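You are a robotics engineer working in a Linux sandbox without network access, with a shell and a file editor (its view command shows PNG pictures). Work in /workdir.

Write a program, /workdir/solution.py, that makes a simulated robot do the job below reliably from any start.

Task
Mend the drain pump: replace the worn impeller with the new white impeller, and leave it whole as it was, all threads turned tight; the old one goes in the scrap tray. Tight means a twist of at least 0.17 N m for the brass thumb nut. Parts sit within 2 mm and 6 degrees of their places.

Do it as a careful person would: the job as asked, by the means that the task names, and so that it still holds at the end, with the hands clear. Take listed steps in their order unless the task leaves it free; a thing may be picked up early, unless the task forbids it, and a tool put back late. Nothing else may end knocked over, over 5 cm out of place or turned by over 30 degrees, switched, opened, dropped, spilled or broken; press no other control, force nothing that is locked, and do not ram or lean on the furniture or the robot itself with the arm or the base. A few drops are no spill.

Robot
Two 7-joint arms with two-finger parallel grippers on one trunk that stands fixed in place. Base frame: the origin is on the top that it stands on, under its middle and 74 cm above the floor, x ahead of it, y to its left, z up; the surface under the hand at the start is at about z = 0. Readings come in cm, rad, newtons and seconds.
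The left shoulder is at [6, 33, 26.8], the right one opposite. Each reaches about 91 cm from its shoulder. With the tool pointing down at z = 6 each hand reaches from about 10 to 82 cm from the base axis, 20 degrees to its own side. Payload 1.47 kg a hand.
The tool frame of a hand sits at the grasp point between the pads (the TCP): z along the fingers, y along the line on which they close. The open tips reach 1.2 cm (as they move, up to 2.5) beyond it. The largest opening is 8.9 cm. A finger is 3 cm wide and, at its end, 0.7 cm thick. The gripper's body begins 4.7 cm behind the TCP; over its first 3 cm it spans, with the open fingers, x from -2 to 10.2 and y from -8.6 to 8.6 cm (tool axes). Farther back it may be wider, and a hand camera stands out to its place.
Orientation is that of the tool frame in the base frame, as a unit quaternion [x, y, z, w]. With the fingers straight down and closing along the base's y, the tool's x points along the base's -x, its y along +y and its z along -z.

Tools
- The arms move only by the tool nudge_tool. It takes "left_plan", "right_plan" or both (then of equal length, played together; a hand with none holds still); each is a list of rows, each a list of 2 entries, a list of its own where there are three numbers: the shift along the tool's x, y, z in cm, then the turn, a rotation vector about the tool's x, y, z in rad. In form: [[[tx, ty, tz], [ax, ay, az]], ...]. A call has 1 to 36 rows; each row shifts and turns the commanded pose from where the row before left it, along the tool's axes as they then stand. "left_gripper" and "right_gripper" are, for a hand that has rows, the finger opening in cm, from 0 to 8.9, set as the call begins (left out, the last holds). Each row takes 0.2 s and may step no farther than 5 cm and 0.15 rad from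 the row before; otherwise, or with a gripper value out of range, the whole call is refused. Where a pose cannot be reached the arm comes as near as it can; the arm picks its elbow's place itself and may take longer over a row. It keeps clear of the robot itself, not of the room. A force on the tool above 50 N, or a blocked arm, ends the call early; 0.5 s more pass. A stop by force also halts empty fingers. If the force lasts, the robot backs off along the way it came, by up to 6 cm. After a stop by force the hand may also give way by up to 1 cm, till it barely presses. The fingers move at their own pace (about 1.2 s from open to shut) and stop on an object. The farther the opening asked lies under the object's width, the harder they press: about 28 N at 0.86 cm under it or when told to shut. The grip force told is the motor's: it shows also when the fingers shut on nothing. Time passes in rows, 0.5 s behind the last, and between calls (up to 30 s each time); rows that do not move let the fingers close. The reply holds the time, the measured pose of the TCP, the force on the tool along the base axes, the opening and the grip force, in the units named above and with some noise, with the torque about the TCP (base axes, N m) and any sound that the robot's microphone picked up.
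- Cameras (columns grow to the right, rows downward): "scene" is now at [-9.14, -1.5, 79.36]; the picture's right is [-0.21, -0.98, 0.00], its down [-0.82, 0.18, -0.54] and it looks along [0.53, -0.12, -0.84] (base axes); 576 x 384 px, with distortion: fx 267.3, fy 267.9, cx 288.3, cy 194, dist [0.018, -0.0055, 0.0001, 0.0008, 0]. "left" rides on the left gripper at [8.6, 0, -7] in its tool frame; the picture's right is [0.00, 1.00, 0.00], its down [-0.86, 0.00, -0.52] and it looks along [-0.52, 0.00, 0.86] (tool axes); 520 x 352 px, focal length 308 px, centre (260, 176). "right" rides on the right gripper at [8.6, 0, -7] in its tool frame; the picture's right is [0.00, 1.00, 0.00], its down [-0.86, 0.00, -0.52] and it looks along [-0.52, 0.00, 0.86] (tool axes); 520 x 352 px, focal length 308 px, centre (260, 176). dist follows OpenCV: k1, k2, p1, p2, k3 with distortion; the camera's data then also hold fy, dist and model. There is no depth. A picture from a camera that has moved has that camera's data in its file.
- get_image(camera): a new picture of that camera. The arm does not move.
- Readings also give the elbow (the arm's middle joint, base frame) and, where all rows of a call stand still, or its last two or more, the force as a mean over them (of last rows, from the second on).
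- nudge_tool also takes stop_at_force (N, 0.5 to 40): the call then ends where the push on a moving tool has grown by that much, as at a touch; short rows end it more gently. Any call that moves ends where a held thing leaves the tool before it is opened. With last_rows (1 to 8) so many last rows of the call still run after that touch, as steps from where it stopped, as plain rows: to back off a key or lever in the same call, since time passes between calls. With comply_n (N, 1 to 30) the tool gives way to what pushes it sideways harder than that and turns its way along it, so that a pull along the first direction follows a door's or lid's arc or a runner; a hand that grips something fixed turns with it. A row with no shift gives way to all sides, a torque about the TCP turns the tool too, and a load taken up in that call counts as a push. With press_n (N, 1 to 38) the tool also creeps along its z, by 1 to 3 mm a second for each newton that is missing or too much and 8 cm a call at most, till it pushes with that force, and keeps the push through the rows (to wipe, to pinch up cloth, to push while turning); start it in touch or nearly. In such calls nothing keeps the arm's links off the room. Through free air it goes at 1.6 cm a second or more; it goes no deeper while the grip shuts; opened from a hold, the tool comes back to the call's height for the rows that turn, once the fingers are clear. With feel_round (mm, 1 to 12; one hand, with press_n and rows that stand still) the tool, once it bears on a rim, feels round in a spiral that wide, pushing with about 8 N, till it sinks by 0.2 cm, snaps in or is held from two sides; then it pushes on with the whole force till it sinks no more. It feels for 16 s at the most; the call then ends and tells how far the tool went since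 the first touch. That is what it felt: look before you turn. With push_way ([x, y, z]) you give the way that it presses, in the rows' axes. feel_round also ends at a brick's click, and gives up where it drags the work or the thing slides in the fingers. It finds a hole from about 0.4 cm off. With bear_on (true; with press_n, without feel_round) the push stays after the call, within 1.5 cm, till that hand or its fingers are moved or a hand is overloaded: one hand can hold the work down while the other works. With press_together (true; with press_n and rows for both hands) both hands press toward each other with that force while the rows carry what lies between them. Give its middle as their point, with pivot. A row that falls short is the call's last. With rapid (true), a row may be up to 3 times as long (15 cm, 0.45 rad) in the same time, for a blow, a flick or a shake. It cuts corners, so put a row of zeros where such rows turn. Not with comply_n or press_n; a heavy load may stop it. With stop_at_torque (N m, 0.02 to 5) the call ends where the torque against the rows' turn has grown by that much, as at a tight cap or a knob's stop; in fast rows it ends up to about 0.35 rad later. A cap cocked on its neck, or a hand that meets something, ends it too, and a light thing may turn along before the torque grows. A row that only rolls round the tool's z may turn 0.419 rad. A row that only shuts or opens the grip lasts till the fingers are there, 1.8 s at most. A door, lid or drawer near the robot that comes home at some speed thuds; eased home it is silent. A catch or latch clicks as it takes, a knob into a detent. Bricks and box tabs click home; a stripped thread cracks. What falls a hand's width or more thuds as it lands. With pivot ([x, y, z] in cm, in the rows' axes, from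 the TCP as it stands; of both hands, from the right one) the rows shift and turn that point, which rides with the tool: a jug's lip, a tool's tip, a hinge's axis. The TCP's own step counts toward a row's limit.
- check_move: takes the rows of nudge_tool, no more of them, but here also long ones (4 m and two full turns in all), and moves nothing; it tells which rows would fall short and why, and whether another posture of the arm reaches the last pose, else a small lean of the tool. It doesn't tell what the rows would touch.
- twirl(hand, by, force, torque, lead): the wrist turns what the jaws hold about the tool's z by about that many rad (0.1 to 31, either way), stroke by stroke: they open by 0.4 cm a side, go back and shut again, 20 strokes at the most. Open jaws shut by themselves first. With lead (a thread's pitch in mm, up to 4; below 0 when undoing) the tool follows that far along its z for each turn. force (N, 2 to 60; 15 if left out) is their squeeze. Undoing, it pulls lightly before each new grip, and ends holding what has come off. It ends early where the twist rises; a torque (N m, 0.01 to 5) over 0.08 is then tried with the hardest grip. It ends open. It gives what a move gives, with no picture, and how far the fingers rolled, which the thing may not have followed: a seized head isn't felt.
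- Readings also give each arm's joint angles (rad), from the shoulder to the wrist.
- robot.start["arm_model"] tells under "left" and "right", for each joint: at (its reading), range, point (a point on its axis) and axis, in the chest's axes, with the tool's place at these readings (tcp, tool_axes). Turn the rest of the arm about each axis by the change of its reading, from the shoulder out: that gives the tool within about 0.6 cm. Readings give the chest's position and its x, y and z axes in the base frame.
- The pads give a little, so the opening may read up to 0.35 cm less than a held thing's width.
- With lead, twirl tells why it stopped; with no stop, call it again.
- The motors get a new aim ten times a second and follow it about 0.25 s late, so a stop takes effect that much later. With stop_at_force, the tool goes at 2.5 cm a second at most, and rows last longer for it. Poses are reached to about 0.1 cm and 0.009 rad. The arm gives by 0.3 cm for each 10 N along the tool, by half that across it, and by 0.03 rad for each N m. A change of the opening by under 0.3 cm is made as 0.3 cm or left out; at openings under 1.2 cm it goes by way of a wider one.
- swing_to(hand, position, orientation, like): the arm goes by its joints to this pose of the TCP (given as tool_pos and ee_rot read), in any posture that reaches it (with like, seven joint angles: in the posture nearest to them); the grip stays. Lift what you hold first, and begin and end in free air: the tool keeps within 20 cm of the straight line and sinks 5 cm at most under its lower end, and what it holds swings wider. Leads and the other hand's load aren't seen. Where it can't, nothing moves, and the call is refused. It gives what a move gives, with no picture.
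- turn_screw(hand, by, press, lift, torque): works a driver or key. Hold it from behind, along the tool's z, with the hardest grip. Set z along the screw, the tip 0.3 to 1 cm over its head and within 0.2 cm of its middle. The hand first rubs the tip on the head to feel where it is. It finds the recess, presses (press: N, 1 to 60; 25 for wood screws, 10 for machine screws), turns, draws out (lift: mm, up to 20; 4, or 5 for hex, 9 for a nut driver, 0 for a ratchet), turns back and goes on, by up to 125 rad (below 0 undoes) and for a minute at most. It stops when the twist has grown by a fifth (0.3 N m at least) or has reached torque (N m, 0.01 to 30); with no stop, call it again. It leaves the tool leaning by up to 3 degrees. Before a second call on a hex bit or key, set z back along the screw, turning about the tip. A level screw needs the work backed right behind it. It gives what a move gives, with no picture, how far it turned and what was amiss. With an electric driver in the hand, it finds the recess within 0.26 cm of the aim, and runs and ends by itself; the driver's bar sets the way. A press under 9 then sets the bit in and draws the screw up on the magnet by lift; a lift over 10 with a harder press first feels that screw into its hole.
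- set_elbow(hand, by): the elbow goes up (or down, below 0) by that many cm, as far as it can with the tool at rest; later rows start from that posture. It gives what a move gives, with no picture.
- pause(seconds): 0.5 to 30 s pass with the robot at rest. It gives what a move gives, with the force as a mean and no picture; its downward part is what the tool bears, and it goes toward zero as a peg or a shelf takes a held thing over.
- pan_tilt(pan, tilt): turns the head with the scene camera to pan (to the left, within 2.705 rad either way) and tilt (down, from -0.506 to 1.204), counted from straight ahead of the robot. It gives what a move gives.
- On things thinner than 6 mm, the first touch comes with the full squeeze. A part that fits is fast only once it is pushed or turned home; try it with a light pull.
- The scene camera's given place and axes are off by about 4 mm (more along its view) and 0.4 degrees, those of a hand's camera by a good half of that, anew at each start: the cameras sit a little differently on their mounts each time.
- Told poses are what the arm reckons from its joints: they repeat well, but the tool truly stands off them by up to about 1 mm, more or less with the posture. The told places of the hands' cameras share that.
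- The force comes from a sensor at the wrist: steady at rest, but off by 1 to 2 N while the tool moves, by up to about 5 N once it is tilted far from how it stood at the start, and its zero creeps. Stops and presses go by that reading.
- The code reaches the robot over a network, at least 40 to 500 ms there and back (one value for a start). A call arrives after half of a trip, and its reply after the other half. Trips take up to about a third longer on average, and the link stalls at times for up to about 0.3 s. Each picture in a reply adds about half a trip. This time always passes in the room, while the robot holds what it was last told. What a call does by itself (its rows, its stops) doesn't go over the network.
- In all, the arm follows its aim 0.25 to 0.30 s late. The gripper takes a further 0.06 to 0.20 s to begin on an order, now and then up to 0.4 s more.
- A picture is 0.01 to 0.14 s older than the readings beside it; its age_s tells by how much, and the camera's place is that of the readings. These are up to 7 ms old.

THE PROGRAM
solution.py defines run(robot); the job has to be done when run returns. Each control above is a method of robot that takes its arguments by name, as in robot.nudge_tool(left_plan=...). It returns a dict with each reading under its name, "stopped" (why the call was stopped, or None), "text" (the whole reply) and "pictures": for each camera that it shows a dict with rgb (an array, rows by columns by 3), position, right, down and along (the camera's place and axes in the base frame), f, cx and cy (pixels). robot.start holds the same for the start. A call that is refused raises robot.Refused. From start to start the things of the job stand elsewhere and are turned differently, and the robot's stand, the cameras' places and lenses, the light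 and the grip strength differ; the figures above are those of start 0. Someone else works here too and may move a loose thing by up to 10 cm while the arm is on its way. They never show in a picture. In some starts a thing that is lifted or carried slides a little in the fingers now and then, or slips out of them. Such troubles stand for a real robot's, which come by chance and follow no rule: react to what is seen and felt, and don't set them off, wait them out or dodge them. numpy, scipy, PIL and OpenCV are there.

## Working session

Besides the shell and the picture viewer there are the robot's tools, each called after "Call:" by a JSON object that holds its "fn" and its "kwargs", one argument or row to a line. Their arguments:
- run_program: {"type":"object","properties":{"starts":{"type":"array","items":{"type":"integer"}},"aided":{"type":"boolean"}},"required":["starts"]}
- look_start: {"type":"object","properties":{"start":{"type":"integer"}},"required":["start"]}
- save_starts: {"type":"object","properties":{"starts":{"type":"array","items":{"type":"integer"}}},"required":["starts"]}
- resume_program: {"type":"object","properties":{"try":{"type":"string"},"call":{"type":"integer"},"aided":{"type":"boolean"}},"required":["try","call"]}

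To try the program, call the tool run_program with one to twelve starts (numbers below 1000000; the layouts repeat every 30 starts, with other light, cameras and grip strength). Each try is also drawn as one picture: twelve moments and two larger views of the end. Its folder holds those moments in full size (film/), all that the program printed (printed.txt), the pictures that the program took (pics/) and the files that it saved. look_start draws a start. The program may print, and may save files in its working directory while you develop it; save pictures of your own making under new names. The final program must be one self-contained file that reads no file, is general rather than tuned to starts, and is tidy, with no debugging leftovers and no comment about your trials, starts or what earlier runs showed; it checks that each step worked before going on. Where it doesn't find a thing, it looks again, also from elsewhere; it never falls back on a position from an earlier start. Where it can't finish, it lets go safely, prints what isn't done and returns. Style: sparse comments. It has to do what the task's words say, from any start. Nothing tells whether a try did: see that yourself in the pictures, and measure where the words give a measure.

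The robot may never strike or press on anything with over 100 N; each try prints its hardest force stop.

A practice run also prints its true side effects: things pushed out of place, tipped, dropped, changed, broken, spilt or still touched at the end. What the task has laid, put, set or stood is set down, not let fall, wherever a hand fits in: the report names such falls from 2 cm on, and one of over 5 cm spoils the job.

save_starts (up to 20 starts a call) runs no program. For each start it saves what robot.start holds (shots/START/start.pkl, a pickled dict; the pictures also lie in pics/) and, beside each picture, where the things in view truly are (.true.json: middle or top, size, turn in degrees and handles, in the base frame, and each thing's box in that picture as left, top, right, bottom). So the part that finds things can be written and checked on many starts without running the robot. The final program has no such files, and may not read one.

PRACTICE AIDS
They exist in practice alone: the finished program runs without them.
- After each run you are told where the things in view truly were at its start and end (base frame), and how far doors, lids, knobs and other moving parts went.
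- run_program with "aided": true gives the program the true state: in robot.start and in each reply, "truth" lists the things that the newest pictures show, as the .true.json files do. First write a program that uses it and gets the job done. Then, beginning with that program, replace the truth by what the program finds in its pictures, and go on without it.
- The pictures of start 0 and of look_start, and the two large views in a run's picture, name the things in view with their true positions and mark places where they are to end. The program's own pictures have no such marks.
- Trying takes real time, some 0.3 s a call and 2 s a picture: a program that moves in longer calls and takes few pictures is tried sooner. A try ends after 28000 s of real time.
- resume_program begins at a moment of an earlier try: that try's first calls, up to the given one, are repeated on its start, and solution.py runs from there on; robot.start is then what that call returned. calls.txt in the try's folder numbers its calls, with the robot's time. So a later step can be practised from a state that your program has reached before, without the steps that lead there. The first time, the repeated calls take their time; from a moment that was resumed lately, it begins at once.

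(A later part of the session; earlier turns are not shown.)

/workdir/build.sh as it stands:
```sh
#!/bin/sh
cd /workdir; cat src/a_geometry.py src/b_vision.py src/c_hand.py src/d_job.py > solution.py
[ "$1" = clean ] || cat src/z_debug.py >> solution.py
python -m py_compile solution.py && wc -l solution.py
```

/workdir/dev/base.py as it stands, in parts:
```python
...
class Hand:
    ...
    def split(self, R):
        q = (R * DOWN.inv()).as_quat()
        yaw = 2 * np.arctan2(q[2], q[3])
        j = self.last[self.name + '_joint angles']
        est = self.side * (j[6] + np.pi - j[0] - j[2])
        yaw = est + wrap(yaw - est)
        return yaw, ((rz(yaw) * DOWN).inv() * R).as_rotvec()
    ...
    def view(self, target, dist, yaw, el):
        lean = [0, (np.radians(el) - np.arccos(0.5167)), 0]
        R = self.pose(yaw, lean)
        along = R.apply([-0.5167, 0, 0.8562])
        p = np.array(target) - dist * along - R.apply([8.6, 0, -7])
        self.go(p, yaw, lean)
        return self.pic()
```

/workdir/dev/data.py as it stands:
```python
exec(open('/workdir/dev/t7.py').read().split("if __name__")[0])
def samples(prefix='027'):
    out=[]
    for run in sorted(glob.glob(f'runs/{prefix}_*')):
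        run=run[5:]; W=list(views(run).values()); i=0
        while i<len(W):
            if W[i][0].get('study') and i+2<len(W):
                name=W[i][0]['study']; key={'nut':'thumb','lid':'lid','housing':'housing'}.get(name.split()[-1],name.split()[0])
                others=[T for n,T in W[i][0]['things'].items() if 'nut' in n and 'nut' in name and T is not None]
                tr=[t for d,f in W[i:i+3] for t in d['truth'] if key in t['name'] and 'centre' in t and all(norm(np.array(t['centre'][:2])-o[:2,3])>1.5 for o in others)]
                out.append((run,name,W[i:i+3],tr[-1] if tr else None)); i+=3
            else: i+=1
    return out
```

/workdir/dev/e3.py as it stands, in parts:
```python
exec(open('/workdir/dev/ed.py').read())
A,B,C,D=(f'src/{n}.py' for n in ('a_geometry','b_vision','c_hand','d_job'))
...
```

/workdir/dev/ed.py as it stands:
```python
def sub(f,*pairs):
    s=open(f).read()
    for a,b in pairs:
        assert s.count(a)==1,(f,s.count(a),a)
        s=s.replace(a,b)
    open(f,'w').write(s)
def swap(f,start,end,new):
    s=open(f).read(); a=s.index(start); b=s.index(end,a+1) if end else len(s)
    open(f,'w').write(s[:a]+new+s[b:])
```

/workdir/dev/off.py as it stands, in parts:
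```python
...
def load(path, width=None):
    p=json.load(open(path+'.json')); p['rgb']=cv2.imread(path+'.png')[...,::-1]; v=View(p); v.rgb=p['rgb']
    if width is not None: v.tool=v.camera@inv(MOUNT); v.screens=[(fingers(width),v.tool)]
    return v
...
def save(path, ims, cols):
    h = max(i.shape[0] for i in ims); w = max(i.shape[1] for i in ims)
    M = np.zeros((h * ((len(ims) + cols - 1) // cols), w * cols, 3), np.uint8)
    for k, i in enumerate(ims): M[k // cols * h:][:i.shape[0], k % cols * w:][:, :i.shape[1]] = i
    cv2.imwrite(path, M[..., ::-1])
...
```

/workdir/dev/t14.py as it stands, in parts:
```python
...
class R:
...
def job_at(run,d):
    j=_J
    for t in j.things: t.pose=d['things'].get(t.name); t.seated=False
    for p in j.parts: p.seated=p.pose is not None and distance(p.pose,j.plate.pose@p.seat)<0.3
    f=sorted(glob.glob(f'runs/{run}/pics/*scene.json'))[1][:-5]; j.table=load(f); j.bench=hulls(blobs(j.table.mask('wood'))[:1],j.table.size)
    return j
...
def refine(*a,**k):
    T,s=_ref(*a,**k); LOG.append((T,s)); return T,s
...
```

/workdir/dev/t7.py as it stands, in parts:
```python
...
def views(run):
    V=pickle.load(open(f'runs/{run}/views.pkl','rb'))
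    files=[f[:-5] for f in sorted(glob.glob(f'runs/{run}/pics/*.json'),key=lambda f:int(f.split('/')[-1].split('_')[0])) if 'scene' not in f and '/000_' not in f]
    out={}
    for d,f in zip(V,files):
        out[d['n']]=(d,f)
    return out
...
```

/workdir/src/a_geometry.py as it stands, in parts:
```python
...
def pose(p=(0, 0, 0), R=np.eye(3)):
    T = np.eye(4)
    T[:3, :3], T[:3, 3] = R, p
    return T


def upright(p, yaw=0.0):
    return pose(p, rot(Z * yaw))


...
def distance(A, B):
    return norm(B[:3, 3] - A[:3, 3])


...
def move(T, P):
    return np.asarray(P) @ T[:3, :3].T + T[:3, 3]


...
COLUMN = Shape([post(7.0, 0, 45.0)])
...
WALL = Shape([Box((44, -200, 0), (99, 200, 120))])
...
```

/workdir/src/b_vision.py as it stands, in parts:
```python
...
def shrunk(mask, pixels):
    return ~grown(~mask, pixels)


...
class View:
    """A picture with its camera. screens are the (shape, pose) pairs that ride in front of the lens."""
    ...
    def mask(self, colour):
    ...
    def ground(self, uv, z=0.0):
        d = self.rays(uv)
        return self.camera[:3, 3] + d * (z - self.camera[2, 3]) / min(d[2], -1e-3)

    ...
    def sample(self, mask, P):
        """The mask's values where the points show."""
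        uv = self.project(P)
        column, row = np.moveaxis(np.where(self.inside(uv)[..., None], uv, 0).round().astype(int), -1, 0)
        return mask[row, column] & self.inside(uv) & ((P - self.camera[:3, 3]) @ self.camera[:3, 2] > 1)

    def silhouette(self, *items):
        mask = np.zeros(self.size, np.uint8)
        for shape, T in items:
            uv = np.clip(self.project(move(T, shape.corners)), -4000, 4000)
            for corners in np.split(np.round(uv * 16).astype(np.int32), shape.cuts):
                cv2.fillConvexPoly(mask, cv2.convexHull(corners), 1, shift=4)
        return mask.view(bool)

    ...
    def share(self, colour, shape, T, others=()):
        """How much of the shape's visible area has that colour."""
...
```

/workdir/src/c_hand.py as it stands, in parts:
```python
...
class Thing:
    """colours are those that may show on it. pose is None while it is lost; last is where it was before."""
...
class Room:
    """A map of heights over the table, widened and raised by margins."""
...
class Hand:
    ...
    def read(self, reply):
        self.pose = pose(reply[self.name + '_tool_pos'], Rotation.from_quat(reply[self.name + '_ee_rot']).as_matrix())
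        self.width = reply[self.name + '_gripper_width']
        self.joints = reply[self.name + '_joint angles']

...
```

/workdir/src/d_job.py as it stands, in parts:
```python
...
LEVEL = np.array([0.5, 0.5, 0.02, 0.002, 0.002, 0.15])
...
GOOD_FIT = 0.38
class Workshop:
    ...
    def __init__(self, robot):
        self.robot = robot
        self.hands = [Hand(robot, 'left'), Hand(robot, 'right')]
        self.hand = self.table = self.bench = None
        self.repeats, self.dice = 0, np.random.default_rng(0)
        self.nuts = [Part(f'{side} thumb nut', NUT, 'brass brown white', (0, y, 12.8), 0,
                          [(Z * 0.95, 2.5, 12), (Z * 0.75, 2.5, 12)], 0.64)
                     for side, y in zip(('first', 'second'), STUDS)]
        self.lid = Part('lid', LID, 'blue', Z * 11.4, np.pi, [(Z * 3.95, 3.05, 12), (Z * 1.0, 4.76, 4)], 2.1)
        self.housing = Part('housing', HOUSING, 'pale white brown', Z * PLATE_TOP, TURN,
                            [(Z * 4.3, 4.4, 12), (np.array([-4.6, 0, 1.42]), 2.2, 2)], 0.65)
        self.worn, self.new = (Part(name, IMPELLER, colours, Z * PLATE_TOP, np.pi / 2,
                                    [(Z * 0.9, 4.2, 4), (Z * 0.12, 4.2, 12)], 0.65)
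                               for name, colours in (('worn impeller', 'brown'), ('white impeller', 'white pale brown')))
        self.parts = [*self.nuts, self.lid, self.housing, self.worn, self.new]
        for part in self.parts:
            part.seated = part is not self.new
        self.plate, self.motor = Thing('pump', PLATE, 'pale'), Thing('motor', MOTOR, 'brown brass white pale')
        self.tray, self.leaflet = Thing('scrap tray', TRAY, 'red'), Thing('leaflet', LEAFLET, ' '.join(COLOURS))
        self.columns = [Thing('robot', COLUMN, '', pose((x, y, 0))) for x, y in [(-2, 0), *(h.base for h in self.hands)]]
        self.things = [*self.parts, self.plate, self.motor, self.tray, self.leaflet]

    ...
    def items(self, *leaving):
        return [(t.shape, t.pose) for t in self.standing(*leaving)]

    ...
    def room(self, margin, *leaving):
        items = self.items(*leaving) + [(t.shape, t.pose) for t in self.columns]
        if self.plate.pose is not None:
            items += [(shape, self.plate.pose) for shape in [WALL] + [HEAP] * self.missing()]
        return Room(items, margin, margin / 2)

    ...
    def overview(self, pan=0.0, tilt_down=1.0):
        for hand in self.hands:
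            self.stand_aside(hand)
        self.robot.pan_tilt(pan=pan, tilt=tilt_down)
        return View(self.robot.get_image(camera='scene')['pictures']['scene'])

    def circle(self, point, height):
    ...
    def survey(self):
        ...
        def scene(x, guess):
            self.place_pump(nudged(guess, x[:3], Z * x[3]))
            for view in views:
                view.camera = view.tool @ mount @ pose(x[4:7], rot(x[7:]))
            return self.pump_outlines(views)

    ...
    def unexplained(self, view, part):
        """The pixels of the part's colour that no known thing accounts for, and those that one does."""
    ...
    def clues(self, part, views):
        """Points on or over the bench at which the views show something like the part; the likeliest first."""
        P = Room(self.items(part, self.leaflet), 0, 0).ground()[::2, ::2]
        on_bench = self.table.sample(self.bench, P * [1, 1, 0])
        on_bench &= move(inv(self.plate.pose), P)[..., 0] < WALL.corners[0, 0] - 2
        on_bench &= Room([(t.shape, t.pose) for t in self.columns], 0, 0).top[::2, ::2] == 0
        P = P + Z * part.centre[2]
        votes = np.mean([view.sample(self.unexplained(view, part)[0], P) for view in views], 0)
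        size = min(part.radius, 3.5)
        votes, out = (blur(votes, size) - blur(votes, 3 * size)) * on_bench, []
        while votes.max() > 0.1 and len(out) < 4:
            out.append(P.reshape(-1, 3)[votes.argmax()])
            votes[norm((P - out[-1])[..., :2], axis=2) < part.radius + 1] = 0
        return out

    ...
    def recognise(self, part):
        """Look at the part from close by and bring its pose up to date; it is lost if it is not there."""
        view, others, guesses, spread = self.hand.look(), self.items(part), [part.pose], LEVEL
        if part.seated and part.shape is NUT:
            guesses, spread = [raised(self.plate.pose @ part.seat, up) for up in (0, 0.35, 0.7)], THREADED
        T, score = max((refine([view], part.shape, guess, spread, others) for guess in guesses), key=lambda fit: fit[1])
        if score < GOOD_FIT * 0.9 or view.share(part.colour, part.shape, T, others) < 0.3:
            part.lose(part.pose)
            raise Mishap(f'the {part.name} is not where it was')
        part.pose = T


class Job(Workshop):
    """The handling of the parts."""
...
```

```bash
cd /workdir && cat > dev/t17.py <<'EOF'
# offline: recognise() on recorded close views of runs/026
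exec(open('/workdir/dev/t14.py').read().split("if __name__=='__main__'")[0])
from collections import defaultdict
res=defaultdict(list)
for run in sorted(glob.glob('runs/026_*')):
    run=run[5:]; W=views(run); L=open(f'runs/{run}/trace.txt').read().split('\n'); seen=Counter()
    for i,l in enumerate(L):
        if l.startswith('   recognised') and ' None ' not in l:
            k=i
            while 'get_image' not in L[k]: k-=1
            n=int(L[k].split()[0][1:]); name=l.split('recognised ')[1].split(' [')[0]
            if n not in W or seen[name]>7: continue
            seen[name]+=1
            d,f=W[n]; j=job_at(run,d); part=next(p for p in j.parts if p.name==name)
            m=re.search(r'\[([^\]]*)\] yaw (\S+)',l); part.pose=upright(eval(m.group(1)),np.radians(float(m.group(2)))); part.seated=distance(part.pose,j.plate.pose@part.seat)<0.3
            v=get(d,f); sh=v.share(part.colour,part.shape,part.pose,j.items(part)); T,s=refine([v],part.shape,part.pose,LEVEL,j.items(part))
            res[name.split()[-1] if 'nut' in name else name, part.seated, bool(part.pose[2,3]>0.2)].append((round(sh,2),round(s,2),run[9:],n))
for k,v in res.items(): print(k,len(v),'share',sorted(v)[:4],'score',[tuple(map(str,a)) for a in sorted(v,key=lambda a:a[1])[:3]])
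EOF
timeout 570 python dev/t17.py 2>&1 | sed 's/np.float64//g'| cut -c1-300
```

```text
('white impeller', np.False_, False) 33 share [((0.29), (0.66), '8', 122), ((0.38), (0.63), '2', 168), ((0.45), (0.65), '15', 132), ((0.57), (0.64), '4', 240)] score [('0.62', '0.57', '10', '136'), ('0.69', '0.6', '0', '123'), ('0.76', '0.6', '13', '125')]
('nut', np.True_, True) 47 share [((0.84), (0.56), '0', 43), ((0.85), (0.57), '13', 45), ((0.85), (0.65), '15', 51), ((0.85), (0.66), '15', 27)] score [('0.93', '0.46', '4', '117'), ('0.84', '0.56', '0', '43'), ('0.85', '0.57', '13', '45')]
('lid', np.True_, True) 20 share [((0.84), (0.78), '6', 70), ((0.86), (0.76), '10', 82), ((0.86), (0.77), '0', 67), ((0.86), (0.78), '3', 66)] score [('0.87', '0.66', '6', '73'), ('0.88', '0.68', '0', '70'), ('0.91', '0.68', '9', '78')]
('housing', np.True_, True) 20 share [((0.87), (0.67), '10', 100), ((0.89), (0.59), '3', 87), ((0.9), (0.56), '6', 91), ((0.9), (0.57), '0', 88)] score [('0.91', '0.56', '13', '90'), ('0.9', '0.56', '6', '91'), ('0.9', '0.57', '0', '88')]
('worn impeller', np.True_, True) 20 share [((0.8), (0.52), '4', 223), ((0.8), (0.6), '8', 105), ((0.83), (0.51), '0', 106), ((0.83), (0.53), '13', 108)] score [('0.87', '0.47', '10', '119'), ('0.86', '0.47', '9', '123'), ('0.9', '0.49', '3', '105')]
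('housing', np.False_, False) 18 share [((0.81), (0.66), '10', 161), ((0.86), (0.66), '9', 165), ((0.9), (0.54), '3', 146), ((0.9), (0.62), '0', 144)] score [('0.9', '0.54', '3', '146'), ('0.92', '0.56', '0', '147'), ('0.91', '0.59', '3', '143')]
('lid', np.False_, False) 28 share [((0.65), (0.47), '8', 170), ((0.71), (0.77), '3', 159), ((0.74), (0.77), '8', 167), ((0.74), (0.82), '4', 160)] score [('0.84', '0.46', '6', '176'), ('0.65', '0.47', '8', '170'), ('0.9', '0.7', '15', '169')]
('nut', np.False_, False) 41 share [((0.67), (0.37), '8', 233), ((0.88), (0.58), '8', 230), ((0.89), (0.72), '8', 227), ((0.9), (0.57), '8', 247)] score [('0.67', '0.37', '8', '233'), ('0.95', '0.55', '0', '207'), ('0.94', '0.55', '3', '206')]
('nut', np.False_, True) 5 share [((0.9), (0.38), '4', 88), ((0.9), (0.39), '4', 109), ((0.9), (0.43), '4', 101), ((0.91), (0.39), '4', 80)] score [('0.9', '0.38', '4', '88'), ('0.91', '0.39', '4', '80'), ('0.9', '0.39', '4', '109')]
```

```bash
cd /workdir && cat > dev/t18.py <<'EOF'
# offline: survey on recorded head views
exec(open('/workdir/dev/t14.py').read().split("if __name__=='__main__'")[0])
done=set()
for run in sorted(glob.glob('runs/02[3-7]_*'))[::-1]:
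    s=int(run.split('start')[1])
    if s in done or not glob.glob(run+'/views.pkl'): continue
    done.add(s)
    fs=sorted(glob.glob(f'{run}/pics/*scene.json'))
    if len(fs)<2: continue
    j=Job(R()); view=load(fs[1][:-5]); j.overview=lambda *a:view; j.use=lambda h:None
    t=time.time(); j.survey()
    tr=json.load(open(glob.glob(f'shots/{s}/pics/*scene.true.json')[0])); tr=tr if isinstance(tr,list) else tr['things']
    g=lambda k:next(([round(x,1) for x in t['centre'][:2]] for t in tr if k in t['name'] and 'centre' in t),None)
    f=lambda T:T if T is None else np.round(T[:2,3],1).tolist()
    C=j.clues(j.new,[view])
    print(s,f'{time.time()-t:.0f}s','pump',f(j.plate.pose),g('lid'),'tray',f(j.tray.pose),g('tray'),'leaf',f(j.leaflet.pose),'white',np.round(C,0)[:,:2].tolist() if C else C,g('white'),flush=True)
EOF
timeout 570 python dev/t18.py 2>&1 | cut -c1-250
```

```text
29 0s pump [36.9, -0.1] [36.8, 0.0] tray [42.9, -39.3] None leaf [58.3, 10.4] white [[21.0, 17.0], [-2.0, 33.0], [18.0, -58.0], [20.0, 36.0]] [21.0, 17.1]
28 0s pump [35.7, -5.0] [36.8, -5.0] tray [23.5, -36.3] [24.1, -36.3] leaf [58.3, -11.9] white [[40.0, 28.0], [-2.0, 33.0], [18.0, -57.0], [59.0, 62.0]] [41.3, 28.4]
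26 0s pump [36.5, -4.8] [36.8, -5.0] tray [46.2, -30.8] [45.9, -31.0] leaf [62.0, 7.6] white [[38.0, 10.0], [-2.0, 34.0], [63.0, -72.0], [18.0, -58.0]] [37.5, 9.5]
25 0s pump [36.6, 9.9] [36.8, 10.0] tray [33.2, -5.4] [33.1, -5.2] leaf [64.4, 8.6] white [[36.0, 24.0], [-2.0, -34.0], [80.0, -20.0], [59.0, -58.0]] [35.8, 24.2]
24 0s pump [31.8, 0.1] [31.8, 0.0] tray [29.8, -30.1] [29.4, -30.3] leaf [55.5, -10.3] white [[20.0, 6.0], [-2.0, 33.0], [56.0, 67.0], [57.0, -66.0]] [19.8, 5.7]
23 0s pump [30.9, 10.0] [31.8, 10.0] tray [35.0, -26.4] None leaf [59.3, 1.6] white [[38.0, 23.0], [-2.0, -34.0], [4.0, 73.0], [18.0, 58.0]] [38.5, 22.7]
21 0s pump [30.9, 5.1] [31.8, 5.0] tray [21.4, -25.5] None leaf [53.8, -3.3] white [[46.0, 30.0], [-6.0, -61.0], [6.0, 68.0], [18.0, 58.0]] [47.4, 29.8]
20 0s pump [31.0, -5.4] [31.8, -5.0] tray [25.1, -43.7] None leaf [52.4, -11.8] white [[34.0, 24.0], [-2.0, 32.0], [18.0, -58.0], [22.0, 36.0]] [35.1, 24.9]
19 0s pump [32.3, -8.8] [31.8, -10.0] tray [34.5, -45.6] [33.8, -47.1] leaf [50.6, 2.2] white [[23.0, 14.0], [76.0, -30.0], [-1.0, 34.0], [56.0, 58.0]] [22.8, 12.8]
17 0s pump [36.2, -5.1] [36.8, -5.0] tray [32.0, -29.5] [32.0, -29.3] leaf [58.1, -10.7] white [[26.0, 4.0], [10.0, -72.0], [-2.0, 33.0], [18.0, -58.0]] [26.7, 4.6]
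16 0s pump [36.5, 4.8] [36.8, 5.0] tray [27.9, -26.1] [28.1, -25.6] leaf [57.6, -7.4] white [[41.0, 18.0], [-2.0, -34.0], [59.0, -62.0], [62.0, 70.0]] [41.3, 17.8]
14 0s pump [36.3, 0.7] [36.8, 0.0] tray [32.2, -22.5] [32.4, -23.4] leaf [60.2, -8.6] white [[24.0, 19.0], [78.0, -42.0], [18.0, 58.0], [20.0, 55.0]] [24.4, 18.6]
9 0s pump [36.5, -0.0] [36.8, 0.0] tray [30.0, -33.5] None leaf [56.2, 1.1] white [[30.0, 16.0], [60.0, 66.0], [61.0, -66.0], [19.0, -58.0]] [30.9, 15.8]
8 0s pump [37.2, 0.1] [36.8, 0.0] tray [26.9, -24.8] [26.7, -25.0] leaf [62.8, 0.3] white [[36.0, 29.0], [19.0, 58.0], [61.0, 67.0], [19.0, -57.0]] [36.5, 28.8]
7 0s pump [30.7, -5.1] [31.8, -5.0] tray [27.1, -27.0] [27.9, -26.9] leaf [61.3, -18.4] white [[-2.0, 33.0], [-2.0, -34.0], [54.0, 62.0], [18.0, -58.0]] [41.1, -4.3]
6 0s pump [26.4, -5.1] [26.8, -5.0] tray [34.3, -32.7] None leaf [52.5, 0.5] white [[25.0, 18.0], [52.0, 62.0], [-2.0, 33.0], [-2.0, -33.0]] [25.5, 17.6]
4 0s pump [31.2, 4.6] [31.8, 5.0] tray [33.8, -25.9] [34.1, -25.3] leaf [63.3, 6.4] white [[30.0, 17.0], [74.0, 38.0], [-2.0, 32.0], [56.0, -62.0]] [30.7, 17.6]
3 0s pump [37.1, 5.1] [36.8, 5.0] tray [26.2, -21.2] [26.2, -21.4] leaf [61.2, 15.1] white [[32.0, 24.0], [60.0, -62.0], [-2.0, -33.0], [19.0, 58.0]] [31.9, 24.1]
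2 0s pump [31.6, -10.3] [31.8, -10.0] tray [26.1, -42.1] [26.3, -41.7] leaf [53.1, -0.6] white [[22.0, 33.0], [-2.0, 33.0], [6.0, -71.0], [18.0, -58.0]] [22.6, 33.6]
15 0s pump [21.3, -0.2] [21.8, 0.0] tray [32.3, -31.3] [32.4, -30.9] leaf [45.7, -0.5] white [[12.0, 14.0], [-10.0, -66.0], [-10.0, 65.0], [-2.0, 33.0]] [11.9, 14.3]
13 0s pump [37.6, -5.4] [36.8, -5.0] tray [37.8, -37.5] [36.5, -37.0] leaf [63.1, -1.2] white [[26.0, 8.0], [60.0, 61.0], [20.0, -57.0], [50.0, -7.0]] [25.5, 8.4]
12 0s pump [35.9, -5.4] [36.8, -5.0] tray [36.1, -31.1] [36.5, -30.5] leaf [64.1, -2.9] white [[28.0, 8.0], [18.0, -58.0], [61.0, -72.0], [-2.0, 33.0]] [28.5, 7.6]
10 0s pump [36.7, 5.6] [36.8, 5.0] tray [27.1, -25.3] [26.7, -25.4] leaf [63.6, -1.2] white [[27.0, 14.0], [62.0, -62.0], [20.0, 56.0], [18.0, -34.0]] [27.3, 13.8]
0 0s pump [36.5, -10.1] [36.8, -10.0] tray [32.2, -40.3] [32.1, -39.8] leaf [61.5, -23.0] white [[52.0, 6.0], [58.0, 56.0], [-2.0, 32.0], [-1.0, -34.0]] [52.2, 5.6]
22 0s pump [36.1, -10.8] [36.8, -10.0] tray [31.2, -34.6] [31.7, -34.3] leaf [55.6, 1.8] white [[30.0, 0.0], [10.0, -76.0], [4.0, -72.0], [-2.0, 32.0]] [30.3, 0.3]
18 0s pump [31.2, 5.8] [31.8, 5.0] tray [23.9, -22.8] None leaf [53.4, 14.8] white [[21.0, 14.0], [-6.0, 62.0], [8.0, 70.0], [74.0, -12.0]] [21.6, 13.3]
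```

```bash
cd /workdir && cat > /tmp/v.py <<'EOF'
exec(open('/workdir/dev/t14.py').read().split("if __name__=='__main__'")[0])
ims=[]
for run in ('runs/026_start7','runs/027_start28'):
    fs=sorted(glob.glob(f'{run}/pics/*scene.json')); j=Job(R()); view=load(fs[1][:-5]); j.overview=lambda *a:view; j.use=lambda h:None; j.survey()
    im=view.rgb.copy(); ims.append(cv2.resize(im,None,fx=1.5,fy=1.5)); im=im.copy(); im[j.unexplained(view,j.new)[0]]=(255,0,255); im[j.bench&~shrunk(j.bench,1)]=(0,255,0); ims.append(cv2.resize(im,None,fx=1.5,fy=1.5))
save('v/a.png',ims,2)
EOF
python /tmp/v.py
```

```text
(no output)
```

View /workdir/v/a.png

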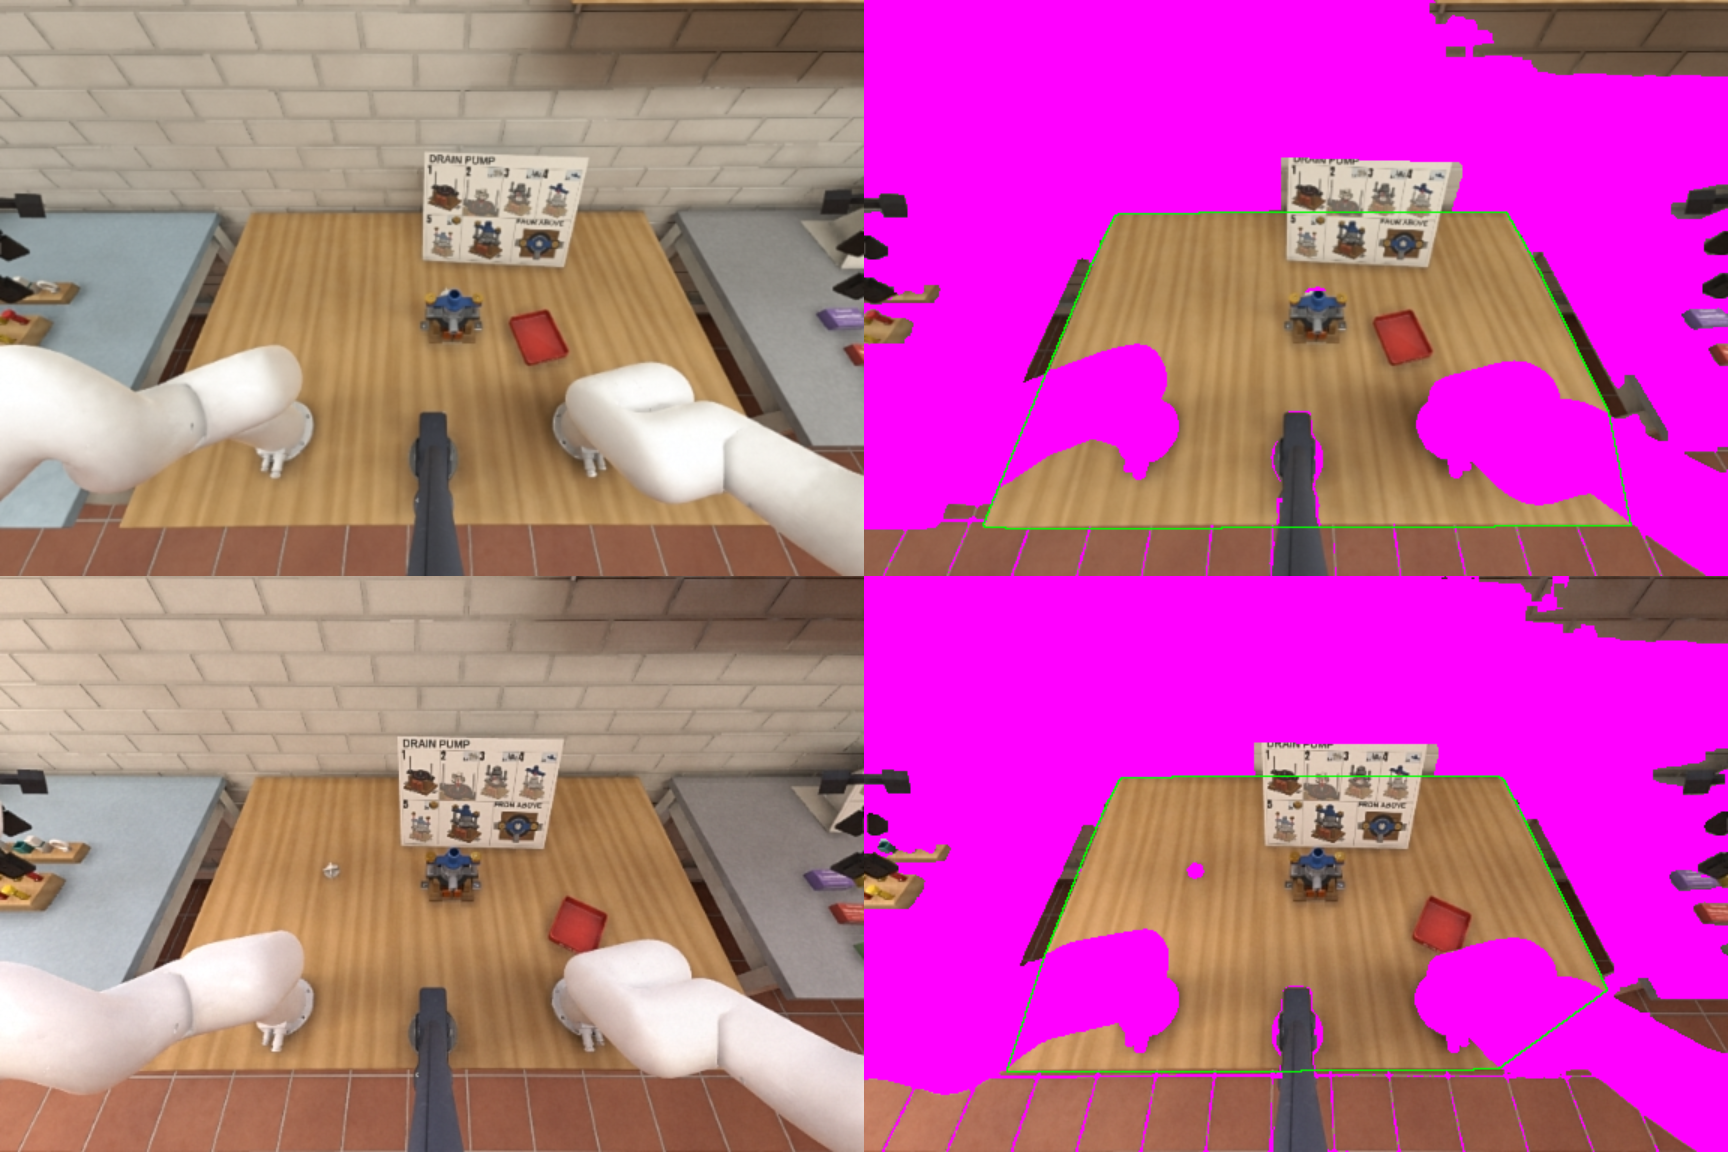

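```bash
cd /workdir && cat > /tmp/e2.py <<'EOF'
exec(open('dev/ed.py').read())
sub('src/b_vision.py',
("""    def silhouette(self, *items):
""","""    def specks(self, mask, radius):
        \"\"\"The mask without the blobs that are too large for a thing of that radius on or near the table.\"\"\"
        _, labels, stats, centres = cv2.connectedComponentsWithStats(mask.astype(np.uint8))
        ranges = np.array([norm(self.ground(uv, 15.0) - self.camera[:3, 3]) for uv in centres])
        return mask & (stats[:, cv2.CC_STAT_AREA] * ranges ** 2 < 5 * (self.f[0] * radius) ** 2)[labels]

    def silhouette(self, *items):
"""))
sub('src/d_job.py',
("""        on_bench &= Room([(t.shape, t.pose) for t in self.columns], 0, 0).top[::2, ::2] == 0
""","""        on_bench &= np.min([norm(P[..., :2] - t.pose[:2, 3], axis=2) for t in self.columns], 0) > 8
"""),
("""        votes = np.mean([view.sample(self.unexplained(view, part)[0], P) for view in views], 0)
""","""        votes = np.mean([view.sample(view.specks(self.unexplained(view, part)[0], part.radius), P) for view in views], 0)
"""),
("""        if score < GOOD_FIT * 0.9 or view.share(part.colour, part.shape, T, others) < 0.3:
""","""        if score < GOOD_FIT * 0.9 or all(view.share(colour, part.shape, T, others) < 0.3 for colour in part.colours):
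"""))
EOF
python /tmp/e2.py; timeout 570 python dev/t18.py 2>&1 | sed 's/pump.*white//' | cut -c1-250; timeout 400 python dev/t14.py . v/a.png 2>&1 | cut -c1-150
```

```text
29 0s  [[21.0, 17.0]] [21.0, 17.1]
28 0s  [[40.0, 28.0], [-7.0, -30.0], [7.0, -4.0], [40.0, 60.0]] [41.3, 28.4]
26 0s  [[38.0, 10.0], [50.0, -6.0], [38.0, -4.0], [6.0, -3.0]] [37.5, 9.5]
25 0s  [[36.0, 24.0], [50.0, 12.0], [38.0, 10.0]] [35.8, 24.2]
24 0s  [[20.0, 6.0], [44.0, 0.0], [32.0, 0.0], [-9.0, 4.0]] [19.8, 5.7]
23 0s  [[38.0, 23.0], [42.0, 12.0], [32.0, 10.0]] [38.5, 22.7]
21 0s  [[46.0, 30.0]] [47.4, 29.8]
20 0s  [[34.0, 24.0], [-9.0, -4.0]] [35.1, 24.9]
19 0s  [[23.0, 14.0], [10.0, 2.0]] [22.8, 12.8]
17 0s  [[26.0, 4.0], [10.0, -0.0], [7.0, -4.0]] [26.7, 4.6]
16 0s  [[41.0, 18.0]] [41.3, 17.8]
14 0s  [[24.0, 19.0], [10.0, 1.0]] [24.4, 18.6]
9 0s  [[30.0, 16.0]] [30.9, 15.8]
8 0s  [[36.0, 29.0], [50.0, 0.0], [38.0, 0.0], [10.0, 0.0]] [36.5, 28.8]
7 0s  [[42.0, -6.0], [32.0, -5.0], [-10.0, 4.0], [-9.0, -4.0]] [41.1, -4.3]
6 0s  [[25.0, 18.0], [36.0, -6.0], [-14.0, 4.0], [-15.0, -6.0]] [25.5, 17.6]
4 0s  [[30.0, 17.0], [43.0, 6.0], [32.0, 4.0], [-10.0, 4.0]] [30.7, 17.6]
3 0s  [[32.0, 24.0]] [31.9, 24.1]
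2 0s  [[10.0, -0.0], [8.0, -4.0]] [22.6, 33.6]
15 0s  [[12.0, 14.0], [32.0, 65.0], [30.0, 0.0], [-10.0, -4.0]] [11.9, 14.3]
13 0s  [[26.0, 8.0], [50.0, -7.0], [38.0, -6.0], [4.0, -6.0]] [25.5, 8.4]
12 0s  [[28.0, 8.0], [48.0, -7.0], [37.0, -6.0], [10.0, 0.0]] [28.5, 7.6]
10 0s  [[27.0, 14.0], [50.0, 6.0], [38.0, 6.0]] [27.3, 13.8]
0 0s  [[52.0, 6.0], [49.0, -13.0], [38.0, -10.0]] [52.2, 5.6]
22 0s  [[30.0, 0.0], [10.0, -0.0]] [30.3, 0.3]
18 0s  [[21.0, 14.0]] [21.6, 13.3]
14 second thumb nut 0s 1 False TRUE None ([[14.0, -12.0, 1.0]], 0)
14 lid 2s 1 (0, [39.6, 16.4, 2.2], 0, 0.68, 'rival', 0.56, False) TRUE None 
14 housing 2s 1 (0, [37.7, 12.1, 3.1], 10, 0.63, 'rival', 0.34, False) TRUE None 
14 worn impeller 2s 4 (0, [27.6, 5.0, 1.1], 0, 0.6, 'rival', 0.41, False) TRUE None 
14 white impeller 1s 2 (0, [44.5, -7.3, 1.1], 0, 0.69, 'rival', 0.53, False) TRUE None 
16 first thumb nut 1s 1 (0, [49.9, 24.1, 0.7], 180, 0.66, 'rival', 0.49, False) TRUE ([49.9, 24.1, 0.8], 180) 
16 second thumb nut 1s 1 (0, [38.2, 28.2, 0.7], 180, 0.64, 'rival', 0.67, False) TRUE None 
16 lid 0s 1 False TRUE None ([[11.0, 0.0, 2.0]], 0)
16 housing 4s 2 False TRUE None ([[8.0, 8.0, 2.0], [17.0, 10.0, 2.0]], np.float64(0.26))
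16 worn impeller 3s 4 (1, [34.6, 9.0, 7.9], 0, 0.64, 'rival', 0.54, False) TRUE None 
16 white impeller 2s 4 (0, [37.1, 6.4, 8.1], 144, 0.74, 'rival', 0.21, False) TRUE None 
17 first thumb nut 1s 1 (0, [45.0, -3.5, 0.7], 180, 0.65, 'rival', 0.5, False) TRUE None 
17 second thumb nut 1s 2 (0, [46.8, -10.9, 1.2], 89, 0.62, 'rival', 0.32, False) TRUE ([46.7, -10.9, 1.3], 90) 
17 lid 1s 1 (0, [26.5, -4.1, 2.2], 0, 0.75, 'rival', 0.6, False) TRUE ([26.5, -4.1, 2.2], 0) 
17 housing 3s 1 (0, [44.7, 5.0, 2.9], 90, 0.6, 'rival', 0.17, False) TRUE None 
17 worn impeller 2s 4 (0, [21.4, 12.1, 1.1], 0, 0.44, 'rival', 0.37, False) TRUE None 
17 white impeller 2s 1 (0, [39.5, -20.1, 1.1], 0, 0.74, 'rival', 0.56, False) TRUE None 
19 first thumb nut 1s 1 (0, [38.5, -12.0, 0.7], 180, 0.49, 'rival', 0.47, False) TRUE ([38.4, -12.0, 0.8], 180) 
19 second thumb nut 1s 1 (0, [30.7, -22.8, 1.2], 90, 0.63, 'rival', 0.0, False) TRUE ([30.8, -22.8, 1.3], 90) 
19 lid 2s 1 (0, [16.1, 0.5, 2.2], 0, 0.7, 'rival', 0.56, False) TRUE ([16.1, 0.5, 2.2], 0) 
19 housing 2s 3 (0, [24.4, -23.8, 2.6], 0, 0.65, 'rival', 0.34, False) TRUE ([23.2, -22.9, 2.6], 0) 
19 worn impeller 2s 4 (0, [32.8, -36.2, 1.3], 145, 0.57, 'rival', 0.3, False) TRUE ([32.8, -36.1, 1.3], 144) 
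19 white impeller 2s 2 (0, [28.4, 6.1, 1.1], 0, 0.69, 'rival', 0.55, False) TRUE ([28.5, 6.1, 1.2], 0) 
20 first thumb nut 1s 1 (0, [12.6, 0.2, 1.2], 90, 0.62, 'rival', 0.0, False) TRUE ([12.6, 0.2, 1.3], 90) 
20 second thumb nut 1s 1 (0, [24.2, -17.2, 0.7], 180, 0.61, 'rival', 0.64, False) TRUE ([24.2, -17.1, 0.8], 180) 
20 lid 2s 2 (0, [6.7, -4.9, 2.2], 0, 0.7, 'rival', 0.66, False) TRUE ([6.6, -4.8, 2.2], 0) 
20 housing 2s 3 (0, [26.2, 10.8, 2.6], 0, 0.69, 'rival', 0.35, False) TRUE ([24.7, 10.5, 2.6], 0) 
20 worn impeller 2s 4 (0, [40.7, -0.7, 1.1], 0, 0.66, 'rival', 0.56, False) TRUE ([40.7, -0.7, 1.2], 0) 
20 white impeller 2s 1 (0, [15.1, -2.5, 1.1], 180, 0.38, 'rival', 0.33, False) TRUE ([14.7, -2.0, 1.3], 144) 
21 first thumb nut 1s 1 (0, [19.0, -15.5, 0.7], 180, 0.65, 'rival', 0.59, False) TRUE ([19.0, -15.5, 0.8], 180) 
21 second thumb nut 1s 1 (0, [18.7, -11.6, 0.7], 0, 0.66, 'rival', 0.3, False) TRUE ([18.7, -11.6, 0.8], 0) 
21 lid 2s 1 (0, [26.9, -6.4, 2.1], 106, 0.66, 'rival', 0.22, False) TRUE ([26.9, -6.4, 2.1], 107) 
21 housing 2s 2 (0, [22.3, 4.8, 2.6], 0, 0.67, 'rival', 0.33, False) TRUE ([21.0, 5.3, 2.6], 0) 
21 worn impeller 2s 4 (0, [39.3, 2.9, 1.1], 0, 0.59, 'rival', 0.53, False) TRUE ([39.3, 2.8, 1.2], 0) 
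21 white impeller 2s 4 (0, [33.4, 3.9, 8.8], 30, 0.66, 'rival', 0.44, False) TRUE ([33.4, 3.9, 8.8], 30) 
23 first thumb nut 0s 0 False TRUE None ([], 0)
23 second thumb nut 1s 1 (0, [25.9, 24.5, 0.7], 0, 0.78, 'rival', 0.41, False) TRUE ([25.9, 24.5, 0.8], 0) 
23 lid 2s 1 (0, [31.4, 21.6, 2.4], 8, 0.52, 'rival', 0.59, False) TRUE ([31.3, 21.5, 2.3], 5) 
23 housing 2s 1 (0, [46.7, 1.6, 2.6], 0, 0.58, 'rival', 0.34, False) TRUE ([45.2, 1.7, 2.6], 0) 
23 worn impeller 2s 4 False TRUE None ([[34.0, 20.0, 1.0], [12.0, 28.0, 1.0], [22.0, -11.0, 1.0], [28.0, 22.0, 1.0]], np.float64(0.36))
23 white impeller 2s 4 (0, [30.0, 7.0, 7.9], 180, 0.67, 'rival', 0.32, False) TRUE None 
24 first thumb nut 1s 1 (0, [27.6, -9.5, 0.7], 180, 0.57, 'rival', 0.53, False) TRUE None 
24 second thumb nut 1s 2 (0, [27.6, -9.4, 0.7], 180, 0.52, 'rival', 0.5, False) TRUE None 
24 lid 2s 1 (0, [28.9, 10.2, 2.2], 0, 0.6, 'rival', 0.51, False) TRUE None 
24 housing 6s 4 False TRUE None ([[42.0, -6.0, 2.0], [6.0, -3.0, 2.0], [25.0, -10.0, 2.0], [22.0, -18.0, 2.0]], np.float64(0.3))
25 first thumb nut 0s 1 False TRUE ([10.8, 27.0, 1.2], 90) ([[11.0, 26.0, 1.0]], 0)
25 second thumb nut 1s 4 (0, [36.8, 10.0, 16.2], 39, 0.61, 'rival', 0.38, False) TRUE ([36.8, 10.0, 16.2], 40) 
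25 lid 2s 1 (0, [13.6, 22.4, 2.2], 0, 0.75, 'rival', 0.6, False) TRUE ([13.6, 22.4, 2.2], 0) 
26 first thumb nut 1s 1 (0, [41.7, -22.9, 0.7], 180, 0.61, 'rival', 0.57, False) TRUE ([41.7, -22.9, 0.8], 180) 
26 second thumb nut 1s 1 (0, [47.0, -17.2, 0.7], 180, 0.55, 'rival', 0.55, False) TRUE ([47.0, -17.2, 0.8], 180) 
26 lid 1s 1 (0, [49.4, -4.0, 2.2], 0, 0.61, 'rival', 0.48, False) TRUE ([49.4, -4.0, 2.2], 0) 
26 housing 2s 2 (0, [42.2, 5.6, 2.9], 90, 0.58, 'rival', 0.0, False) TRUE ([42.5, 5.4, 4.2], 90) 
26 worn impeller 2s 1 (0, [22.9, 14.5, 1.1], 0, 0.65, 'rival', 0.52, False) TRUE ([22.9, 14.5, 1.2], 0) 
26 white impeller 2s 2 (0, [32.5, 9.0, 1.1], 0, 0.72, 'rival', 0.59, False) TRUE ([32.5, 9.0, 1.2], 0) 
28 first thumb nut 1s 1 (0, [21.4, -5.5, 0.7], 180, 0.57, 'rival', 0.44, False) TRUE ([21.4, -5.5, 0.8], 180) 
28 second thumb nut 1s 4 (0, [36.8, -4.8, 16.2], 44, 0.62, 'rival', 0.25, False) TRUE ([36.8, -4.9, 16.2], 43) 
28 lid 2s 2 (0, [23.5, 0.5, 2.2], 0, 0.5, 'rival', 0.48, False) TRUE ([23.5, 0.5, 2.2], 0) 
29 first thumb nut 1s 1 (0, [42.4, 22.9, 0.7], 180, 0.65, 'rival', 0.48, False) TRUE ([42.4, 22.9, 0.8], 180) 
29 second thumb nut 1s 1 (0, [34.3, 25.2, 1.3], 91, 0.65, 'rival', 0.28, False) TRUE ([34.3, 25.2, 1.3], 90) 
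29 lid 2s 1 (0, [26.6, 13.8, 2.2], 0, 0.65, 'rival', 0.54, False) TRUE ([26.5, 13.8, 2.2], 0) 
```

```bash
cd /workdir && cat > /tmp/e3.py <<'EOF'
exec(open('dev/ed.py').read())
sub('src/d_job.py',
("""        return View(self.robot.get_image(camera='scene')['pictures']['scene'])
""","""        view = View(self.robot.get_image(camera='scene')['pictures']['scene'])
        view.screens = self.columns
        return view
"""),
("""        self.columns = [Thing('robot', COLUMN, '', pose((x, y, 0))) for x, y in [(-2, 0), *(h.base for h in self.hands)]]
""","""        self.columns = [(COLUMN, pose((x, y, 0))) for x, y in [(-2, 0), *(hand.base for hand in self.hands)]]
"""),
("""self.items(*leaving) + [(t.shape, t.pose) for t in self.columns]""","""self.items(*leaving) + self.columns"""),
("""norm(P[..., :2] - t.pose[:2, 3], axis=2) for t in self.columns]""","""norm(P[..., :2] - T[:2, 3], axis=2) for _, T in self.columns]"""))
sub('dev/t18.py',("view=load(fs[1][:-5]);","view=load(fs[1][:-5]); view.screens=j.columns;"))
EOF
python /tmp/e3.py; timeout 570 python dev/t18.py 2>&1 | sed 's/pump.*tray/tray/' | cut -c1-250; ./build.sh
```

```text
29 0s tray [42.9, -39.3] None leaf [58.3, 10.4] white [[21.0, 17.0], [-2.0, -33.0], [-2.0, 32.0]] [21.0, 17.1]
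28 0s tray [23.5, -36.3] [24.1, -36.3] leaf [58.3, -11.9] white [[40.0, 28.0], [-3.0, 32.0], [-3.0, -33.0], [40.0, 60.0]] [41.3, 28.4]
26 0s tray [46.2, -30.8] [45.9, -31.0] leaf [62.0, 7.6] white [[38.0, 10.0], [-2.0, 33.0], [-2.0, -33.0], [50.0, -6.0]] [37.5, 9.5]
25 0s tray [33.2, -5.4] [33.1, -5.2] leaf [64.4, 8.6] white [[36.0, 24.0], [-2.0, -33.0], [-2.0, 33.0], [50.0, 12.0]] [35.8, 24.2]
24 0s tray [29.8, -30.1] [29.4, -30.3] leaf [55.5, -10.3] white [[44.0, 0.0], [32.0, 0.0], [-2.0, -32.0], [-2.0, 32.0]] [19.8, 5.7]
23 0s tray [35.0, -26.4] None leaf [59.3, 1.6] white [[38.0, 23.0], [-3.0, -34.0], [42.0, 12.0], [32.0, 10.0]] [38.5, 22.7]
21 0s tray [21.4, -25.5] None leaf [53.8, -3.3] white [[46.0, 30.0], [-3.0, -32.0], [-2.0, 33.0], [16.0, -34.0]] [47.4, 29.8]
20 0s tray [24.2, -43.7] None leaf [52.4, -11.8] white [[34.0, 24.0], [-3.0, 32.0], [-3.0, -34.0], [-2.0, -36.0]] [35.1, 24.9]
19 0s tray [34.5, -45.6] [33.8, -47.1] leaf [50.6, 2.2] white [[23.0, 14.0], [-2.0, -31.0], [-2.0, 34.0]] [22.8, 12.8]
17 0s tray [32.0, -29.5] [32.0, -29.3] leaf [58.1, -10.7] white [[26.0, 4.0], [-2.0, -33.0], [-2.0, 32.0]] [26.7, 4.6]
16 0s tray [27.9, -26.1] [28.1, -25.6] leaf [57.6, -7.4] white [[41.0, 18.0], [19.0, -34.0], [20.0, -38.0], [16.0, -32.0]] [41.3, 17.8]
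14 0s tray [32.2, -22.5] [32.4, -23.4] leaf [60.2, -8.6] white [[24.0, 19.0], [18.0, -33.0], [19.0, -36.0], [15.0, -30.0]] [24.4, 18.6]
9 0s tray [30.0, -33.5] None leaf [56.2, 1.1] white [[30.0, 16.0], [17.0, 33.0], [18.0, -34.0], [-2.0, 32.0]] [30.9, 15.8]
8 0s tray [26.9, -24.8] [26.7, -25.0] leaf [62.8, 0.3] white [[36.0, 29.0], [18.0, -34.0], [18.0, 34.0], [-2.0, -32.0]] [36.5, 28.8]
7 0s tray [27.1, -27.0] [27.9, -26.9] leaf [61.3, -18.4] white [[-4.0, 33.0], [-3.0, -34.0], [42.0, -6.0], [32.0, -5.0]] [41.1, -4.3]
6 0s tray [34.3, -32.7] None leaf [52.5, 0.5] white [[25.0, 18.0], [20.0, 35.0], [18.0, 32.0], [21.0, 38.0]] [25.5, 17.6]
4 0s tray [33.8, -25.9] [34.1, -25.3] leaf [63.3, 6.4] white [[30.0, 17.0], [-2.0, 32.0], [-2.0, -34.0], [43.0, 6.0]] [30.7, 17.6]
3 0s tray [26.2, -21.2] [26.2, -21.4] leaf [61.2, 15.1] white [[32.0, 24.0], [-2.0, -32.0], [-2.0, 34.0], [17.0, -34.0]] [31.9, 24.1]
2 0s tray [26.4, -41.9] [26.3, -41.7] leaf [53.1, -0.6] white [[-2.0, 32.0], [-2.0, -33.0]] [22.6, 33.6]
15 0s tray [32.3, -31.3] [32.4, -30.9] leaf [45.7, -0.5] white [[18.0, 34.0], [20.0, 37.0], [16.0, 32.0], [-2.0, 32.0]] [11.9, 14.3]
13 0s tray [37.8, -37.5] [36.5, -37.0] leaf [63.1, -1.2] white [[26.0, 8.0], [18.0, -34.0], [50.0, -7.0], [38.0, -6.0]] [25.5, 8.4]
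12 0s tray [36.1, -31.1] [36.5, -30.5] leaf [64.1, -2.9] white [[28.0, 8.0], [-3.0, -34.0], [-2.0, 33.0], [18.0, 34.0]] [28.5, 7.6]
10 0s tray [27.1, -25.3] [26.7, -25.4] leaf [63.6, -1.2] white [[27.0, 14.0], [18.0, -34.0], [20.0, -36.0], [50.0, 6.0]] [27.3, 13.8]
0 0s tray [32.2, -40.3] [32.1, -39.8] leaf [61.5, -23.0] white [[52.0, 6.0], [-2.0, -33.0], [-2.0, 32.0], [49.0, -13.0]] [52.2, 5.6]
22 0s tray [31.2, -34.6] [31.7, -34.3] leaf [55.6, 1.8] white [[30.0, 0.0], [-2.0, -33.0], [-2.0, 32.0]] [30.3, 0.3]
18 0s tray [23.9, -22.8] None leaf [53.4, 14.8] white [[21.0, 14.0], [18.0, 34.0], [-2.0, 34.0], [20.0, 38.0]] [21.6, 13.3]
1570 solution.py
```

```bash
cd /workdir && cat > /tmp/e3.py <<'EOF'
exec(open('dev/ed.py').read())
sub('src/d_job.py',
("""        view = View(self.robot.get_image(camera='scene')['pictures']['scene'])
        view.screens = self.columns
        return view
""","""        return View(self.robot.get_image(camera='scene')['pictures']['scene'])
"""),
("""        on_bench &= move(inv(self.plate.pose), P)[..., 0] < WALL.corners[0, 0] - 2
""","""        on_bench &= (P[..., 0] > 0) & (move(inv(self.plate.pose), P)[..., 0] < WALL.corners[0, 0] - 2)
"""))
sub('dev/t18.py',(" view.screens=j.columns;",""))
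EOF
python /tmp/e3.py; timeout 570 python dev/t18.py 2>&1 | sed 's/pump.*white//' | cut -c1-250 | head -8; ./build.sh
```

```text
29 0s  [[21.0, 17.0]] [21.0, 17.1]
28 0s  [[40.0, 28.0], [7.0, -4.0], [40.0, 60.0], [9.0, 0.0]] [41.3, 28.4]
26 0s  [[38.0, 10.0], [50.0, -6.0], [38.0, -4.0], [6.0, -3.0]] [37.5, 9.5]
25 0s  [[36.0, 24.0], [50.0, 12.0], [38.0, 10.0]] [35.8, 24.2]
24 0s  [[20.0, 6.0], [44.0, 0.0], [32.0, 0.0], [10.0, 0.0]] [19.8, 5.7]
23 0s  [[38.0, 23.0], [42.0, 12.0], [32.0, 10.0]] [38.5, 22.7]
21 0s  [[46.0, 30.0]] [47.4, 29.8]
20 0s  [[34.0, 24.0]] [35.1, 24.9]
1568 solution.py
```

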